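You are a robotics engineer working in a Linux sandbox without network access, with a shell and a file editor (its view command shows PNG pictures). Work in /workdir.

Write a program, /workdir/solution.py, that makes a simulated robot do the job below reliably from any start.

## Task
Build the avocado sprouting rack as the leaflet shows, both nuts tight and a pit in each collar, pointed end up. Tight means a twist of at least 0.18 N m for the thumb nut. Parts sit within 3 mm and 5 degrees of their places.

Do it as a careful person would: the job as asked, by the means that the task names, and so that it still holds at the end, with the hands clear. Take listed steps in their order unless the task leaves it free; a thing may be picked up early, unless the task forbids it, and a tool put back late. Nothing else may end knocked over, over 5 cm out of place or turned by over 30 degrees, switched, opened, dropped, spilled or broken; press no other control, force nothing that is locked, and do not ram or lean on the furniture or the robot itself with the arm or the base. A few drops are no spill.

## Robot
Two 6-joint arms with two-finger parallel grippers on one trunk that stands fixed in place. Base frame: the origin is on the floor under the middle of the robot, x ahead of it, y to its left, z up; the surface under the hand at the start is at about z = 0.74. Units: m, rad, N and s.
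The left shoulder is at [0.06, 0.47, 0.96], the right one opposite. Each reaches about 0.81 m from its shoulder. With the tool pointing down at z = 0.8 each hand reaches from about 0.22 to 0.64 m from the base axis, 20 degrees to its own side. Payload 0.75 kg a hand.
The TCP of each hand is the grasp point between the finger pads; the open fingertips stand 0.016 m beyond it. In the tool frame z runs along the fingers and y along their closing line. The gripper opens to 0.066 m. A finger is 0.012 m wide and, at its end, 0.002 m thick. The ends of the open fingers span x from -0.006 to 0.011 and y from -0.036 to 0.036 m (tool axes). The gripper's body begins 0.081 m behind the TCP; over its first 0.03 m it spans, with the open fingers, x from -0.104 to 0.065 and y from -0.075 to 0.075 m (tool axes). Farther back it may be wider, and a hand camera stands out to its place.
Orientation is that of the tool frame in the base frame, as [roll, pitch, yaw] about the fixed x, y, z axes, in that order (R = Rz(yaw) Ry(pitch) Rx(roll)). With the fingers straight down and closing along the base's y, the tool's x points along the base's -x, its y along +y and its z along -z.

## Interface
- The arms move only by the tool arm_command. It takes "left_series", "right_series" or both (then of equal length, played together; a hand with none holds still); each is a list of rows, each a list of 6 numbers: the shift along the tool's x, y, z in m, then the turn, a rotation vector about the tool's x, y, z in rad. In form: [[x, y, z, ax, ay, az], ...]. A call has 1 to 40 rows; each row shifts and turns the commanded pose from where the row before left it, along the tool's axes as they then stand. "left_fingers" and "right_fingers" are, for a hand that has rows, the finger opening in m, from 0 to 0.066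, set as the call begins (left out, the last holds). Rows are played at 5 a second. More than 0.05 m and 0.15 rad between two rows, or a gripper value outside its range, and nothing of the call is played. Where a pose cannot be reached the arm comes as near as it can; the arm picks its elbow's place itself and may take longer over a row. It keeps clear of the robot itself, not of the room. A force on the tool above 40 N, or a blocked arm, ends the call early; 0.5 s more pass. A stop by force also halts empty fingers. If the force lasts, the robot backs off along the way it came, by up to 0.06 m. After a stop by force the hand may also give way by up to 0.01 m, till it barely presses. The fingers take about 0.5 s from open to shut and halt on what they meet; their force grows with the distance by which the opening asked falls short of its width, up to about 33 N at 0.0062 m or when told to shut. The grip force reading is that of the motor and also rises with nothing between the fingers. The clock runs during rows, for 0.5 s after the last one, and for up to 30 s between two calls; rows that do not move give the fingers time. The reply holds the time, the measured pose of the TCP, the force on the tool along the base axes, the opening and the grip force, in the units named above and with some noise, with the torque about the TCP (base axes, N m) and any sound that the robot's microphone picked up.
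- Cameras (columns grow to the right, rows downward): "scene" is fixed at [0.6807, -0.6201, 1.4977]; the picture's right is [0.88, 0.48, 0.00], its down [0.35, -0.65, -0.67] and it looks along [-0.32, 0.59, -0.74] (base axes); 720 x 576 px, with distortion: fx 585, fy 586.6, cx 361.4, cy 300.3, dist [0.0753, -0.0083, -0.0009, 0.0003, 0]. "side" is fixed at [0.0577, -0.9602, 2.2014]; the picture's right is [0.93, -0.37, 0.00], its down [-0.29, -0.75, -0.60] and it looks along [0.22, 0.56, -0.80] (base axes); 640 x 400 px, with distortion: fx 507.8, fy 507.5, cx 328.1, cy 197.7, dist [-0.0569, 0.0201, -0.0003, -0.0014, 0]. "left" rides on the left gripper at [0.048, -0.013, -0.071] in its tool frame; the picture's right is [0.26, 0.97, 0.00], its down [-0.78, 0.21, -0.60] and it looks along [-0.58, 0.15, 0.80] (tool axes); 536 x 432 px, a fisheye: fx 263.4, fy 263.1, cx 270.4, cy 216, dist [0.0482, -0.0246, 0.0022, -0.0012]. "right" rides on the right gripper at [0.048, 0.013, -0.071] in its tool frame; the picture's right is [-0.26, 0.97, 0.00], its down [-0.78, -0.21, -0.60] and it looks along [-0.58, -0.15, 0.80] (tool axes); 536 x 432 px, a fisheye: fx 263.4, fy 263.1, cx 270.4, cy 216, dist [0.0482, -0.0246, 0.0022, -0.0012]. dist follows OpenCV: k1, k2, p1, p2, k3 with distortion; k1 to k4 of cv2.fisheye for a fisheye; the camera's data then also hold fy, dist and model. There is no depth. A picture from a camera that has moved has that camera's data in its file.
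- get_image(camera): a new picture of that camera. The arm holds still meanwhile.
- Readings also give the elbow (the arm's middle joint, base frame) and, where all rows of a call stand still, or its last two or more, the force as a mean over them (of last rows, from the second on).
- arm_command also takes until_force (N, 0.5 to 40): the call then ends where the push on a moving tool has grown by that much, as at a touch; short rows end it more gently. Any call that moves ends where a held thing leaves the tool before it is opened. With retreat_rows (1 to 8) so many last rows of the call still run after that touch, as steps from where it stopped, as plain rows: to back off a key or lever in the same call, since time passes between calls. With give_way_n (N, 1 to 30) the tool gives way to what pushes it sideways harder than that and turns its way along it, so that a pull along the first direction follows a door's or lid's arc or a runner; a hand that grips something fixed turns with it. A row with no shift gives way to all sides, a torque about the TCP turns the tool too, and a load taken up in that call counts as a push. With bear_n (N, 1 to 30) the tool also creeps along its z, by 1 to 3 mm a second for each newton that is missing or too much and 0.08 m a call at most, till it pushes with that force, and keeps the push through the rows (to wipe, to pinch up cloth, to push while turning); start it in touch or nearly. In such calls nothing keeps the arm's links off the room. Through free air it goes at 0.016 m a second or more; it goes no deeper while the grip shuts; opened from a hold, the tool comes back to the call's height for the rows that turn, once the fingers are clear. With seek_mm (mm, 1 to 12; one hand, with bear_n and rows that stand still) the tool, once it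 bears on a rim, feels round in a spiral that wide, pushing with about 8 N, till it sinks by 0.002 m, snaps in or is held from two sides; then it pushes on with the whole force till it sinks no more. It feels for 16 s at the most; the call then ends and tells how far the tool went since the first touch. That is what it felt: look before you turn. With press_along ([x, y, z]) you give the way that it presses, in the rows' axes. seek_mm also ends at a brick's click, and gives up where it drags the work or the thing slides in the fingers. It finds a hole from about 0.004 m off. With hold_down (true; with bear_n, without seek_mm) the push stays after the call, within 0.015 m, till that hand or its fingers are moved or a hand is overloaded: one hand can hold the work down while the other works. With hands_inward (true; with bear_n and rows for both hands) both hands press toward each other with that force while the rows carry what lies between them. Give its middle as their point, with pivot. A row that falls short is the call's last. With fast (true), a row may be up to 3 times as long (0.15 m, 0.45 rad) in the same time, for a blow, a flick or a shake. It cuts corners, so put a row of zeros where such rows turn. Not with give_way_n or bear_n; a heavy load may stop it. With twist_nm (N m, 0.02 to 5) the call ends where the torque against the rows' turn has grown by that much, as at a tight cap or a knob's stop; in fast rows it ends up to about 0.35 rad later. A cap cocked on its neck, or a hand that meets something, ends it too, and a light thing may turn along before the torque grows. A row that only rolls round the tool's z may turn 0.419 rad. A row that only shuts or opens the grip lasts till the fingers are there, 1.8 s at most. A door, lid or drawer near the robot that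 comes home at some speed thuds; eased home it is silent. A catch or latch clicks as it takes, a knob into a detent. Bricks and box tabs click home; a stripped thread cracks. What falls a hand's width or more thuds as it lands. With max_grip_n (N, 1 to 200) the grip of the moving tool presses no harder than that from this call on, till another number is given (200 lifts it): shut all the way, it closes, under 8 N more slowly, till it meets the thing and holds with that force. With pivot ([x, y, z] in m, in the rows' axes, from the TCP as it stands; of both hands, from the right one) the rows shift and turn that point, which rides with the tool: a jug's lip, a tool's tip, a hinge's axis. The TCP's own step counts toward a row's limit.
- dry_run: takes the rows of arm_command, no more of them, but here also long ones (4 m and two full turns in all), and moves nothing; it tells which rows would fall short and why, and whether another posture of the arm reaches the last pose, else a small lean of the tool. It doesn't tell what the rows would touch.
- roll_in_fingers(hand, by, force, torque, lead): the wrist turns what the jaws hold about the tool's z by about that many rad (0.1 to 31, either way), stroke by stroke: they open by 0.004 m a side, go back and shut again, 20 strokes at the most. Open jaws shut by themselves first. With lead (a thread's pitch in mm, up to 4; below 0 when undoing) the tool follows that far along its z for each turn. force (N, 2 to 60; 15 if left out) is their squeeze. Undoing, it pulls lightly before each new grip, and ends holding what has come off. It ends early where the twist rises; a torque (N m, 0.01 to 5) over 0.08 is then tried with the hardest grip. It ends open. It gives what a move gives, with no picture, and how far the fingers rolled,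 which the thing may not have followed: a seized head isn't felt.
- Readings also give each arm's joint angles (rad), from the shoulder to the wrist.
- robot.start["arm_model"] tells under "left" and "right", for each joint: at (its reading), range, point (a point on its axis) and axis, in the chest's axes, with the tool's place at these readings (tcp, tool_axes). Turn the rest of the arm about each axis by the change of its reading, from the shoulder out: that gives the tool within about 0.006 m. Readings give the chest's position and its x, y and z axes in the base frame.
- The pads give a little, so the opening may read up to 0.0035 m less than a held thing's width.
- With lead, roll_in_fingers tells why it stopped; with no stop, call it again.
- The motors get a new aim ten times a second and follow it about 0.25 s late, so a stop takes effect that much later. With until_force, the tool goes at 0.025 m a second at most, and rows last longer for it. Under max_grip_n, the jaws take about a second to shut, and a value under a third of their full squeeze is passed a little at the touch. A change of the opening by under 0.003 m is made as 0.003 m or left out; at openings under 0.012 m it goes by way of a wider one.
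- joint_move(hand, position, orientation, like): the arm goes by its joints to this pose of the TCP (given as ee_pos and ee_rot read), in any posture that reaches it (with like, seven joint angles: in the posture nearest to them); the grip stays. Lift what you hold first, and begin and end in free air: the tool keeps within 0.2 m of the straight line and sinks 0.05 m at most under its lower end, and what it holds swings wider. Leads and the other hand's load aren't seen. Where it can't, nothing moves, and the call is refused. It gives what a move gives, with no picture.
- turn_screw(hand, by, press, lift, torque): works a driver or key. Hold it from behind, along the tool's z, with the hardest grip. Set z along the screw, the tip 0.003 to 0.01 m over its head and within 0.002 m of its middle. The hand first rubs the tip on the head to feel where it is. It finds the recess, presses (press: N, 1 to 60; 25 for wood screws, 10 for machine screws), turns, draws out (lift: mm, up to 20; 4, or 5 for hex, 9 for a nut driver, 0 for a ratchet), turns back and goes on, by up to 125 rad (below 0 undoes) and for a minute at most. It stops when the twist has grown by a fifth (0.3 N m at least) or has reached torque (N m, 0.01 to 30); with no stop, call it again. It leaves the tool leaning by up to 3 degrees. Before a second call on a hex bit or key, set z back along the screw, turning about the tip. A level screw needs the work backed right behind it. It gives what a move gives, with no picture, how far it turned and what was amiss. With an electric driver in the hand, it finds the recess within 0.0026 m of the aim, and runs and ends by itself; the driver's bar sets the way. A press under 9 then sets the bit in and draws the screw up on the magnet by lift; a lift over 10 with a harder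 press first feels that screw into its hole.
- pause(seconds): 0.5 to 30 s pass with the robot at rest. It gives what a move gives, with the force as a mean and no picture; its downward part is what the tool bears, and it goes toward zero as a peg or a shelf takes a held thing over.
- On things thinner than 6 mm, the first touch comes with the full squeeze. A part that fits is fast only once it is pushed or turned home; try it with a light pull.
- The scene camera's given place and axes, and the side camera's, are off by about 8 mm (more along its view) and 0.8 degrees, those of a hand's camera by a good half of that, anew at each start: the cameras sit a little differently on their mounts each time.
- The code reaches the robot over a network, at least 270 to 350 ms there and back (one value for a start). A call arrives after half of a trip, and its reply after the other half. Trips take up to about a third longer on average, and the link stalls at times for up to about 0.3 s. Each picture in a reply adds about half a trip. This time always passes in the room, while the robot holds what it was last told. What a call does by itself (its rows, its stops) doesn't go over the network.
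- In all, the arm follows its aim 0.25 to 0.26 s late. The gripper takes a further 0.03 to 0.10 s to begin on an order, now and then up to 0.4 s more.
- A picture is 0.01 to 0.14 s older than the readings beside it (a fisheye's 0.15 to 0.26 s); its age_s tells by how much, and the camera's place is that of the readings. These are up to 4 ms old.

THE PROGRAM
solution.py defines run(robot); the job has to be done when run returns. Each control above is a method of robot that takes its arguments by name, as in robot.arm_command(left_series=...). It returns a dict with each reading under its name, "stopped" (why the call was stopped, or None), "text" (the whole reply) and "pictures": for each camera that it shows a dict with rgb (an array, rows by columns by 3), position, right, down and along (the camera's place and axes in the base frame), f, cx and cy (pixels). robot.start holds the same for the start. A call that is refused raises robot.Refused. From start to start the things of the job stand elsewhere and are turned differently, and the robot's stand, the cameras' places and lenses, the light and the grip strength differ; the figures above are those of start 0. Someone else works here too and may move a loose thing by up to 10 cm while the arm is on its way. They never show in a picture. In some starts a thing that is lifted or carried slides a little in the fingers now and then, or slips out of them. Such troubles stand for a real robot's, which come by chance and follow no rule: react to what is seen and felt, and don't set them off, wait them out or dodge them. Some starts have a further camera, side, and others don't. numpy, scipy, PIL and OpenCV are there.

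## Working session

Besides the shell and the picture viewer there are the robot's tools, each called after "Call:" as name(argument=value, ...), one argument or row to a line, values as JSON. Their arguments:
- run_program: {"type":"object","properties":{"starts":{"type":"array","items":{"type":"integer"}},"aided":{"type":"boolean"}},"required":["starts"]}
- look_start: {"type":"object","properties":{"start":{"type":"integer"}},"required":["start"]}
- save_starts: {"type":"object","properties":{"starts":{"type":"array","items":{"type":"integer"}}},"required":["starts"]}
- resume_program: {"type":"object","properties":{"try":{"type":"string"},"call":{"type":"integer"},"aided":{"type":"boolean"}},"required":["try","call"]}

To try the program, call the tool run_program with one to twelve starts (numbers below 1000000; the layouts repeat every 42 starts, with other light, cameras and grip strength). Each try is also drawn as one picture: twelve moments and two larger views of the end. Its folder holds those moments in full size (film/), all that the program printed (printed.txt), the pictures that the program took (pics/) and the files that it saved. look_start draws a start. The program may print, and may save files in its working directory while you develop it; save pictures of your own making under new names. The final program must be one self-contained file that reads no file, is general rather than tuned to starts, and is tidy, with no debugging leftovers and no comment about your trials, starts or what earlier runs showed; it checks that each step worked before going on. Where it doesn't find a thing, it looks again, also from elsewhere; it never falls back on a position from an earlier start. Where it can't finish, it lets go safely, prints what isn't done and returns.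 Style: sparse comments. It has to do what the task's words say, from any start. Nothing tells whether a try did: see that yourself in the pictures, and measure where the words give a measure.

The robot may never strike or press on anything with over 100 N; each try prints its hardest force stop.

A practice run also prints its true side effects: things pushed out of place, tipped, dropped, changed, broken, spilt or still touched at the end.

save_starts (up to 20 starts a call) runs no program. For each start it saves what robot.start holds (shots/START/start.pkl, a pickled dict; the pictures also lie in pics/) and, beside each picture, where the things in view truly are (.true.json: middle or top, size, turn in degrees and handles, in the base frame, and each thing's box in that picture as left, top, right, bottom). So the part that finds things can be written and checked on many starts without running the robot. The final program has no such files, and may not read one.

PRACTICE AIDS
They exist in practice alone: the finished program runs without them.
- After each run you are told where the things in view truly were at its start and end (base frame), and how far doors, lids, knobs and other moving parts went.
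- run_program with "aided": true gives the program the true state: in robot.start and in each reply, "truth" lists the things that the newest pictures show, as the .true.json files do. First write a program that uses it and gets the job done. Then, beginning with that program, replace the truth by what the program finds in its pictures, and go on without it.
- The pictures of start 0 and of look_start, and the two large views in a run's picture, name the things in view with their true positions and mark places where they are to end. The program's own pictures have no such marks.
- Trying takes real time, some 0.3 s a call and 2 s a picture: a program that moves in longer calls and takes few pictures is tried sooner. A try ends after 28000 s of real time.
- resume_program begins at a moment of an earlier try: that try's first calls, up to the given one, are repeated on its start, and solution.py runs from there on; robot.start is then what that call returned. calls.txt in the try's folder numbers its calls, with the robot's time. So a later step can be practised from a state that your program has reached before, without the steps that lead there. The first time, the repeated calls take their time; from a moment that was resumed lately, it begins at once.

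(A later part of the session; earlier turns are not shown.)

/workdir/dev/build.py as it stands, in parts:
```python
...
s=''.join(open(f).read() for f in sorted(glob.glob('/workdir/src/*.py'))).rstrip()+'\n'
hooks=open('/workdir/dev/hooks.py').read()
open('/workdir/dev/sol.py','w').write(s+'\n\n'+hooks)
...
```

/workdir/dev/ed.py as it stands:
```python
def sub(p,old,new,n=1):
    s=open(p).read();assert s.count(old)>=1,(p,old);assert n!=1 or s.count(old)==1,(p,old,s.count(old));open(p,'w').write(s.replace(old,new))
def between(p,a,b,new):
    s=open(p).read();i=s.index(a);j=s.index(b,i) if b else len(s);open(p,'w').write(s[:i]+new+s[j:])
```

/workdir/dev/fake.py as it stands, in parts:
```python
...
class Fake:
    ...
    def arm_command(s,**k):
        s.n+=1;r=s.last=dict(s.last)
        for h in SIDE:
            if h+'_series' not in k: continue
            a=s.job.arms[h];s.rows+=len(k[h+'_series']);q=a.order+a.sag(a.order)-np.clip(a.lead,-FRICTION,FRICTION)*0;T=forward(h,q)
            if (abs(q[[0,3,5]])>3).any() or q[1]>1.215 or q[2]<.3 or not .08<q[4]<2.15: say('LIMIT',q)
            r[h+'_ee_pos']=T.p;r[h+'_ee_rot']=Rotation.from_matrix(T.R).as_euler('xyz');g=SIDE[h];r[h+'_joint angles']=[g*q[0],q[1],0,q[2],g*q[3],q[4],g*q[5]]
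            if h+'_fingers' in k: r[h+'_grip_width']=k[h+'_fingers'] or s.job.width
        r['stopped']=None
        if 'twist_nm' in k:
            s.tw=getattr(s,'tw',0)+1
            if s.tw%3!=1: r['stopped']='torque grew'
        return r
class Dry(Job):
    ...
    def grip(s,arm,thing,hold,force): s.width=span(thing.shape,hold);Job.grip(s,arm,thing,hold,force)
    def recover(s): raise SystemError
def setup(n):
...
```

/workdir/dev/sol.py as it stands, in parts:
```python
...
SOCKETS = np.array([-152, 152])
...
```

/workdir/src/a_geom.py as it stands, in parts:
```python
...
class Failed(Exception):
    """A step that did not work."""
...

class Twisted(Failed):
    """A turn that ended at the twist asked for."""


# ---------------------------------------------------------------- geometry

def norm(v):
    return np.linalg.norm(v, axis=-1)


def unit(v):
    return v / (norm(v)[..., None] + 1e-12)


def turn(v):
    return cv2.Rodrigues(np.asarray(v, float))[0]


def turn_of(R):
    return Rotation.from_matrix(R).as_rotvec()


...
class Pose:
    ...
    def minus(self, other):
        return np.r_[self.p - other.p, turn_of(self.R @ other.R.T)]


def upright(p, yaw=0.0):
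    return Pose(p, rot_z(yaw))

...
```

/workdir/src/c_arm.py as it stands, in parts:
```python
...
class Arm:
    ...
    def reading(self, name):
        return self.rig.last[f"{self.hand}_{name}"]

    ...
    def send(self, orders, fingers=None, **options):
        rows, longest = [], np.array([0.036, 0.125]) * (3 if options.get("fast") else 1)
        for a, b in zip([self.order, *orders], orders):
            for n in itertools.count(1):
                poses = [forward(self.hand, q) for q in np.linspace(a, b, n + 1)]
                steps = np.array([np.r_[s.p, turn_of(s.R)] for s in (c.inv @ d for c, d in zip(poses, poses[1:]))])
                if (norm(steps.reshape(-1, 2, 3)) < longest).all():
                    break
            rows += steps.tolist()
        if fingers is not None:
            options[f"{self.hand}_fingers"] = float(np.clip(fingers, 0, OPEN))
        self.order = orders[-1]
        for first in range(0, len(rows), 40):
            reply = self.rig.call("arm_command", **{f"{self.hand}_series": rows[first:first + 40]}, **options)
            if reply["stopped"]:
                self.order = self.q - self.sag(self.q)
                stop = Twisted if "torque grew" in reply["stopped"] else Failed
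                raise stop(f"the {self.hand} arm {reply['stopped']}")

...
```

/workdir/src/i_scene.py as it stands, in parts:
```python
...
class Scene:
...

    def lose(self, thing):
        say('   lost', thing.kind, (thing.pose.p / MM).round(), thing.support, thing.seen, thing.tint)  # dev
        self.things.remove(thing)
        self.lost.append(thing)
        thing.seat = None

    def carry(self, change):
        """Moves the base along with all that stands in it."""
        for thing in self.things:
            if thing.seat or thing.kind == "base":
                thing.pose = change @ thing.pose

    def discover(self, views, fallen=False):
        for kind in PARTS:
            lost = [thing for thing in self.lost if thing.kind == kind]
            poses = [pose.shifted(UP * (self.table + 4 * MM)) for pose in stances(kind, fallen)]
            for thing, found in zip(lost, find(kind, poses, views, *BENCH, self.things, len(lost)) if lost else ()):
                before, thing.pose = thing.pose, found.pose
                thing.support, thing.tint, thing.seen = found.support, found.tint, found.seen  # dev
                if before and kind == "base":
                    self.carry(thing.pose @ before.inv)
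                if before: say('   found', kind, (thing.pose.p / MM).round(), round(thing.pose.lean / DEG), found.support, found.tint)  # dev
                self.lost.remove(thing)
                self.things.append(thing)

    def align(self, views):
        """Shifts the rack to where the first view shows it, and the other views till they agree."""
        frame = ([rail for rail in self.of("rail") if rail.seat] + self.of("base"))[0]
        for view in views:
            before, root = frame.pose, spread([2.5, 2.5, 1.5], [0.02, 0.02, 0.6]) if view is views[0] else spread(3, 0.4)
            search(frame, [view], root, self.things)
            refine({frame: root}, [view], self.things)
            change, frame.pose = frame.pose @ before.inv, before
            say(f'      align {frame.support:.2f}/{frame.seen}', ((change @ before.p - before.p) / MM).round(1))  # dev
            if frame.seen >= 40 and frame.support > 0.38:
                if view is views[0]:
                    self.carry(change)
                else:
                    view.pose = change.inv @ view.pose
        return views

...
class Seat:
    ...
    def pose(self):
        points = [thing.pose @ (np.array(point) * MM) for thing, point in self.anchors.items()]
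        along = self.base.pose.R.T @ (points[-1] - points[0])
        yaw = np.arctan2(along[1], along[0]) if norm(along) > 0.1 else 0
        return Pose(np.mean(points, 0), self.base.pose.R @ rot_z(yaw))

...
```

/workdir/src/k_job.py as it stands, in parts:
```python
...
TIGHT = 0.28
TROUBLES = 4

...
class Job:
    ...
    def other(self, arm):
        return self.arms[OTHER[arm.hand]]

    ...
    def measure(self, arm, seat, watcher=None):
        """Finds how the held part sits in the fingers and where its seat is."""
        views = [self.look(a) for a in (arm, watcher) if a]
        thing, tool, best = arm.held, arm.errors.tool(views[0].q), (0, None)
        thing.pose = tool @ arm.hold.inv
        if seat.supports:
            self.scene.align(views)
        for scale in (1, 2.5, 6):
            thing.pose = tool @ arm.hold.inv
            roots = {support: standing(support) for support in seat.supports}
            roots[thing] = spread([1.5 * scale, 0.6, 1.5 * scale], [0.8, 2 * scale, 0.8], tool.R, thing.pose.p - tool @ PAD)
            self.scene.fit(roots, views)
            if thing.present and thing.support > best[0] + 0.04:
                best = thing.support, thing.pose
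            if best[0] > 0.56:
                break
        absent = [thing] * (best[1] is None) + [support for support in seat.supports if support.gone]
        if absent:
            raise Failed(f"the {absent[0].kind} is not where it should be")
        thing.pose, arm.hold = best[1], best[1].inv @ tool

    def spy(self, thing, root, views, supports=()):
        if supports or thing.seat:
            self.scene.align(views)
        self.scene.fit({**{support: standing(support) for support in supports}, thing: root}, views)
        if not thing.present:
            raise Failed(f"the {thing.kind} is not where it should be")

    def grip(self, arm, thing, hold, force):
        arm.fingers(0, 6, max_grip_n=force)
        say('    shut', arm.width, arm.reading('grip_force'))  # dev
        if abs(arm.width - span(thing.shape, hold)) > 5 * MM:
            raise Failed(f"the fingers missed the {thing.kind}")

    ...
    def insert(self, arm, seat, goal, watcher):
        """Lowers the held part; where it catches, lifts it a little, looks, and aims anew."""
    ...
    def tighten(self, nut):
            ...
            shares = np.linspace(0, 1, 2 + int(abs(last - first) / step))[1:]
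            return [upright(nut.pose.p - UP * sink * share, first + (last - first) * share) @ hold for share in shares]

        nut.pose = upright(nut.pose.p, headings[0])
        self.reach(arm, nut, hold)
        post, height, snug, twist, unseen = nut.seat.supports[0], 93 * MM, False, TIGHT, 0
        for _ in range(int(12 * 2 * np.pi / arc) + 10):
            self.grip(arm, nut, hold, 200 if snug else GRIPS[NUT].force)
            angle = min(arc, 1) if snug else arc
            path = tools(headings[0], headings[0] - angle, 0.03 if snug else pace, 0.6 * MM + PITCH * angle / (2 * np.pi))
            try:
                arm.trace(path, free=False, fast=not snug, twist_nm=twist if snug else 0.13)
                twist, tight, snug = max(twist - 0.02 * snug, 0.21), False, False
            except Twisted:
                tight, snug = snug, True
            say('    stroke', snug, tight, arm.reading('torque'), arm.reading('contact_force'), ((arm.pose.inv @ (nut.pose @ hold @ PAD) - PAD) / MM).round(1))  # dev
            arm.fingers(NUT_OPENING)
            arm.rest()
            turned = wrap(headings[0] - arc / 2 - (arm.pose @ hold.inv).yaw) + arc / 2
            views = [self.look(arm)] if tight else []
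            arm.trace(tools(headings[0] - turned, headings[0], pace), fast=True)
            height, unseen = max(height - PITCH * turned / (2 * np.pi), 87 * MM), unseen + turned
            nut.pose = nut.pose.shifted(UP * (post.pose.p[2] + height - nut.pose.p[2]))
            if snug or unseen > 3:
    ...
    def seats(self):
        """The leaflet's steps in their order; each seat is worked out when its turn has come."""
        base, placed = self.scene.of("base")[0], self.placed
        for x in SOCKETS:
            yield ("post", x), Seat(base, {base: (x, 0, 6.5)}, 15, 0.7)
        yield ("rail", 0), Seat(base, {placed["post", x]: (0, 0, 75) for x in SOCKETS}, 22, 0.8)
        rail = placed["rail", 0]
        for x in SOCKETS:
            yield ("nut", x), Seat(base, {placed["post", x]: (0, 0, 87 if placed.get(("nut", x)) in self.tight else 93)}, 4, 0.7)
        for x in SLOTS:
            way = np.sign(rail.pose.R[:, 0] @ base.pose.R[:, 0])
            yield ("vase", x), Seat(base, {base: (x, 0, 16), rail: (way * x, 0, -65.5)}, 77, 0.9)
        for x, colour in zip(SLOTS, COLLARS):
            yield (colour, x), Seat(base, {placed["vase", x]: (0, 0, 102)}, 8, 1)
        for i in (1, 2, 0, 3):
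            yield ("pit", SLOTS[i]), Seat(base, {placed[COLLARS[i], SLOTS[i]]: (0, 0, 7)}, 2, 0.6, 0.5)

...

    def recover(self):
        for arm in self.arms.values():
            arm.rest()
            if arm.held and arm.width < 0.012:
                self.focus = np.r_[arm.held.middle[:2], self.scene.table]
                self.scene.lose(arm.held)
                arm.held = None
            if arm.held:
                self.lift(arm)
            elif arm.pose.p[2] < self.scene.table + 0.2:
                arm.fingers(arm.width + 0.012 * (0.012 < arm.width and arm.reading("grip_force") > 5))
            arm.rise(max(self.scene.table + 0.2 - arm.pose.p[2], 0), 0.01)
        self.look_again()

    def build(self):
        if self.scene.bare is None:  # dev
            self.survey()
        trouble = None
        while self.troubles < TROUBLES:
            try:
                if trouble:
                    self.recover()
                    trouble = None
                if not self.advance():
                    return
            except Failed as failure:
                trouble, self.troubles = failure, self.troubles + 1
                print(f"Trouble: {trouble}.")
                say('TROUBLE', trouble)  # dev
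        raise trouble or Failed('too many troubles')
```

```bash
cd /workdir; for s in 4 5 6 8 9; do echo == $s; awk '/pick rail/{on=1} /pick nut/{on=0} on' runs/028_start$s/out.txt | grep "pick\|deliver\|gap\|sunk\|placed" | cut -c1-120; done
```

```text
== 4
pick rail by right cost 9.9 tilt 35 heading 3
  deliver rail by right to [482. -31. 819.] cost 1.8
    sunk to 17: [ 0.8  0.8 19.4] 0.4 [0.1, 0.9, 0.1]
    sunk to 11: [ 0.2  1.5 13. ] 1.1 [1.3, -0.4, 0.8]
    sunk to 6: [0.8 1.1 7.8] 0.9 [0.3, 0.2, 0.6]
    sunk to 5: [0.1 0.3 5.2] 0.4 [0.7, -0.7, 0.1]
    sunk to -2: [1.7 1.4 2.8] 3.6 [-0.9, 0.3, 3.3]
    sunk to -4: [2.8 1.8 3.1] 8.8 [-2.9, -1.6, 8.5]
    gap [0.3 1.4 0.6 2.5 1.3 3.3]
    sunk to -2: [0.1 0.4 2.9] 2.1 [0.3, 0.3, 2.5]
    sunk to -4: [1.5 0.9 3. ] 11.4 [-2.8, -1.5, 11.8]
    gap [0.7 0.5 0.7 0.9 0.5 3.4]
    sunk to -2: [1.4 1.4 3.3] 6.5 [-2.2, 0.3, 5.1]
    gap [1.4 0.2 0.9 0.9 0.2 3.3]
    sunk to -2: [0.8 0.7 3.6] 7.1 [-2.6, -0.8, 6.3]
    gap [ 1.2  0.9  0.9 -0.   1.   2.7]
  placed off [-0.9  1.1  1.1] [-0.2 -0.7 -0.3]
== 5
pick rail by left cost 5.7 tilt 20 heading -1
  deliver rail by left to [404.  22. 820.] cost 1.1
    sunk to 17: [-0.6  0.3 18.2] 0.8 [0.4, 0.4, 0.3]
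    sunk to 11: [-0.7  0.5 12.9] 0.9 [1.1, -0.4, 0.4]
    sunk to 6: [-0.5 -0.   7.3] 0.7 [1.0, 1.0, 0.2]
    sunk to 5: [-0.5  0.4  5.9] 0.1 [0.1, -0.2, -0.4]
    sunk to -2: [-0.6 -0.2  1.8] 5.9 [-0.9, 0.4, 5.4]
    gap [-0.6 -0.1  1.9  0.1 -0.   0.7]
  placed off [-0.2  0.2  1.4] [ 0.3 -0.5  0. ]
== 6
pick rail by left cost 6.0 tilt 20 heading -5
  deliver rail by left to [392.  12. 819.] cost 1.1
    sunk to 17: [ 1.  -0.3 18.3] 0.7 [0.4, 0.4, -0.1]
    sunk to 11: [ 0.4 -0.9 12.7] 0.4 [-0.2, 1.2, -0.4]
    sunk to 6: [ 0.5 -1.1  7.6] 0.7 [0.3, 0.3, -0.1]
    sunk to 5: [ 0.4 -1.   6.8] 1.5 [-0.1, 0.1, 0.7]
    sunk to -2: [ 1.3 -1.4  2. ] 7.7 [-2.2, 0.8, 6.9]
    gap [ 0.7 -1.3  2.4 -0.2 -1.2  1.9]
  placed off [-0.5 -0.5  1.7] [-0.  -0.4 -0.2]
== 8
pick rail by right cost 7.6 tilt 30 heading -3
  deliver rail by right to [ 501. -126.  820.] cost 1.4
    sunk to 17: [-1.7 -1.1 18.5] 1.0 [0.9, 0.4, 0.6]
    sunk to 11: [-1.3 -0.5 11.8] -0.1 [-1.4, -1.0, -0.5]
    sunk to 6: [0.5 0.5 8.7] 0.0 [0.0, -0.1, -0.4]
    sunk to 5: [-0.2 -0.2  6.8] 0.2 [-1.9, -0.4, -0.2]
    sunk to -2: [-0.6 -0.   2.2] 3.4 [-0.6, 0.8, 3.0]
    sunk to -4: [1.2 0.3 2. ] 5.8 [-4.0, -2.2, 5.4]
    gap [0.4 0.3 1.8 0.6 0.3 2.2]
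    sunk to -2: [-0.7  0.7  2. ] 4.8 [0.9, 0.5, 4.2]
    sunk to -4: [0.7 0.9 1.9] 8.8 [0.0, 0.4, 8.2]
    gap [-1.8  0.6  1.6 -0.5  0.6  2. ]
  placed off [-1.6  0.8  1.6] [ 0.  -0.8  0.2]
== 9
pick rail by right cost 8.3 tilt 25 heading -0
  deliver rail by right to [444. -34. 819.] cost 1.2
    sunk to 17: [ 0.7 -0.6 19. ] 3.2 [0.6, -0.2, 1.1]
    sunk to 11: [ 0.3 -0.7 13.3] 2.8 [1.7, 0.2, 0.7]
    sunk to 6: [-0.4 -1.   6.6] 1.9 [-2.5, -3.5, -0.2]
    sunk to 5: [-0.1 -0.8  6.6] 2.1 [-2.3, -3.1, 0.0]
    sunk to -2: [-0.3  0.2  3.1] 8.5 [-2.9, -1.4, 6.4]
    gap [-1.1  0.7  1.9 -0.4  0.8  2.3]
    sunk to -2: [-0.2  0.5  1.6] 5.3 [0.7, 2.3, 5.2]
    gap [-1.3  0.4  1.4 -0.   0.5  1.9]
    sunk to -2: [-1.   0.8  1.8] 6.7 [-1.3, 1.3, 4.1]
    gap [-1.5  0.1  1.4 -0.1  0.2  1.9]
    sunk to -2: [-0.4  0.7  1.6] 6.0 [-0.4, 0.1, 4.6]
    gap [-1.5  0.8  1.5 -0.1  1.   1.7]
  placed off [-1.1  0.9  1.4] [ 0.1 -0.7  0.1]
```

```bash
cd /workdir; cat > /tmp/e1.py <<'E'
import sys;sys.path.insert(0,'/workdir/dev')
from ed import *
sub('src/a_geom.py','''class Twisted(Failed):
    """A turn that ended at the twist asked for."""
''','''class Twisted(Failed):
    """A turn that ended at the twist asked for."""


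class Slipped(Failed):
    """A move that ended as the fingers lost what they held."""


class Missing(Failed):
    """A part that the pictures or the fingers don't find where it is thought to be."""

    def __init__(self, thing):
        super().__init__(f"the {thing.kind} is not where it should be")
        self.thing = thing
''')
sub('src/a_geom.py','''        return np.r_[self.p - other.p, turn_of(self.R @ other.R.T)]
''','''        return np.r_[self.p - other.p, turn_of(self.R @ other.R.T)]

    def change_from(self, other):
        return Pose(self.p, turn(turn_of(self.R @ other.R.T))) @ Pose(-other.p)
''')
sub('src/c_arm.py','''                stop = Twisted if "torque grew" in reply["stopped"] else Failed
''','''                stop = Twisted if "torque grew" in reply["stopped"] else Slipped if "left the tool" in reply["stopped"] else Failed
''')
sub('src/i_scene.py','self.carry(thing.pose @ before.inv)','self.carry(thing.pose.change_from(before))')
sub('src/i_scene.py','change, frame.pose = frame.pose @ before.inv, before','change, frame.pose = frame.pose.change_from(before), before')
p='src/k_job.py'
sub(p,'''            raise Failed(f"the {absent[0].kind} is not where it should be")''','''            raise Missing(absent[0])''')
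sub(p,'''            raise Failed(f"the {thing.kind} is not where it should be")''','''            raise Missing(thing)''')
sub(p,'''            raise Failed(f"the fingers missed the {thing.kind}")''','''            raise Missing(thing)''')
sub(p,'''            angle = min(arc, 1) if snug else arc''','''            angle, calm = min(arc, 0.8) if snug else arc, arm.reading("torque")[2]''')
sub(p,'''                twist, tight, snug = max(twist - 0.02 * snug, 0.21), False, False
            except Twisted:
                tight, snug = snug, True
''','''                tight = snug and arm.reading("torque")[2] - calm > TIGHT
                twist, snug = max(twist - 0.02 * snug, 0.21), tight
            except Twisted:
                tight, snug = snug, True
            except Slipped:
                tight, snug, unseen = False, False, np.pi
''')
sub(p,'(0, 0, 75) for x in SOCKETS}, 22, 0.8)','(0, 0, 76.3) for x in SOCKETS}, 21, 0.8)')
sub(p,'(way * x, 0, -65.5)','(way * x, 0, -66.8)')
sub(p,'''    def recover(self):
        for arm in self.arms.values():
''','''    def recover(self, trouble):
        if isinstance(trouble, Missing) and self.scene.is_loose(trouble.thing) and all(arm.held is not trouble.thing for arm in self.arms.values()):
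            self.scene.lose(trouble.thing)
        for arm in self.arms.values():
''')
sub(p,'self.recover()','self.recover(trouble)')
sub(p,'TROUBLES = 4','TROUBLES = 6')
sub('src/i_scene.py','''    def lose(self, thing):''','''    def is_loose(self, thing):
        return thing in self.things and not thing.seat and thing.kind not in ("base", "holder")

    def lose(self, thing):''')
sub('dev/fake.py','def recover(s):','def recover(s,t):')
sub('dev/fake.py',"r['stopped']=None","r['stopped']=None;r['left_torque']=r['right_torque']=[0,0,0]")
E
python3 /tmp/e1.py && python3 dev/build.py && cd dev && OMP_NUM_THREADS=1 timeout 500 python3 fake.py 0 2; cd ..; rm -rf runs/00[6-9]* runs/01* runs/02[0-6]*; du -sh runs; df -h /workdir | tail -1
```

```text
0  ok 24s calls 324 rows 3294 minslack -1 poR:0/4.1 poL:0/0.0 poR:0/0.0 raR:25/7.1 nuR:40/3.7 nuR:0/0.0 vaR:30/1.8 vaR:20/0.7 vaR:10/0.2 vaR:0/0.0 yeL:0/0.0 blL:10/0.3 whL:25/1.1 reL:35/3.2 piL:10/3.6 piL:25/5.2 piL:0/2.7 piL:35/7.3 left tilt 0 arc 260 | right tilt 0 arc 260
2  ok 17s calls 348 rows 3579 minslack -1 poR:10/4.4 poL:10/0.2 poR:10/0.4 raL:25/6.8 nuR:10/5.2 nuL:10/0.6 nuR:10/0.2 vaR:10/4.3 vaL:10/0.2 vaR:45/4.0 vaR:30/2.1 vaR:20/0.8 yeL:0/0.0 blL:10/0.3 whL:20/0.7 reL:30/1.9 piL:0/3.3 piL:20/4.6 piL:0/2.7 piL:30/5.9 left tilt 0 arc 260 | right tilt 0 arc 260
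1.7G	runs
/dev/vda        252G  3.5G   78G   5% /
```

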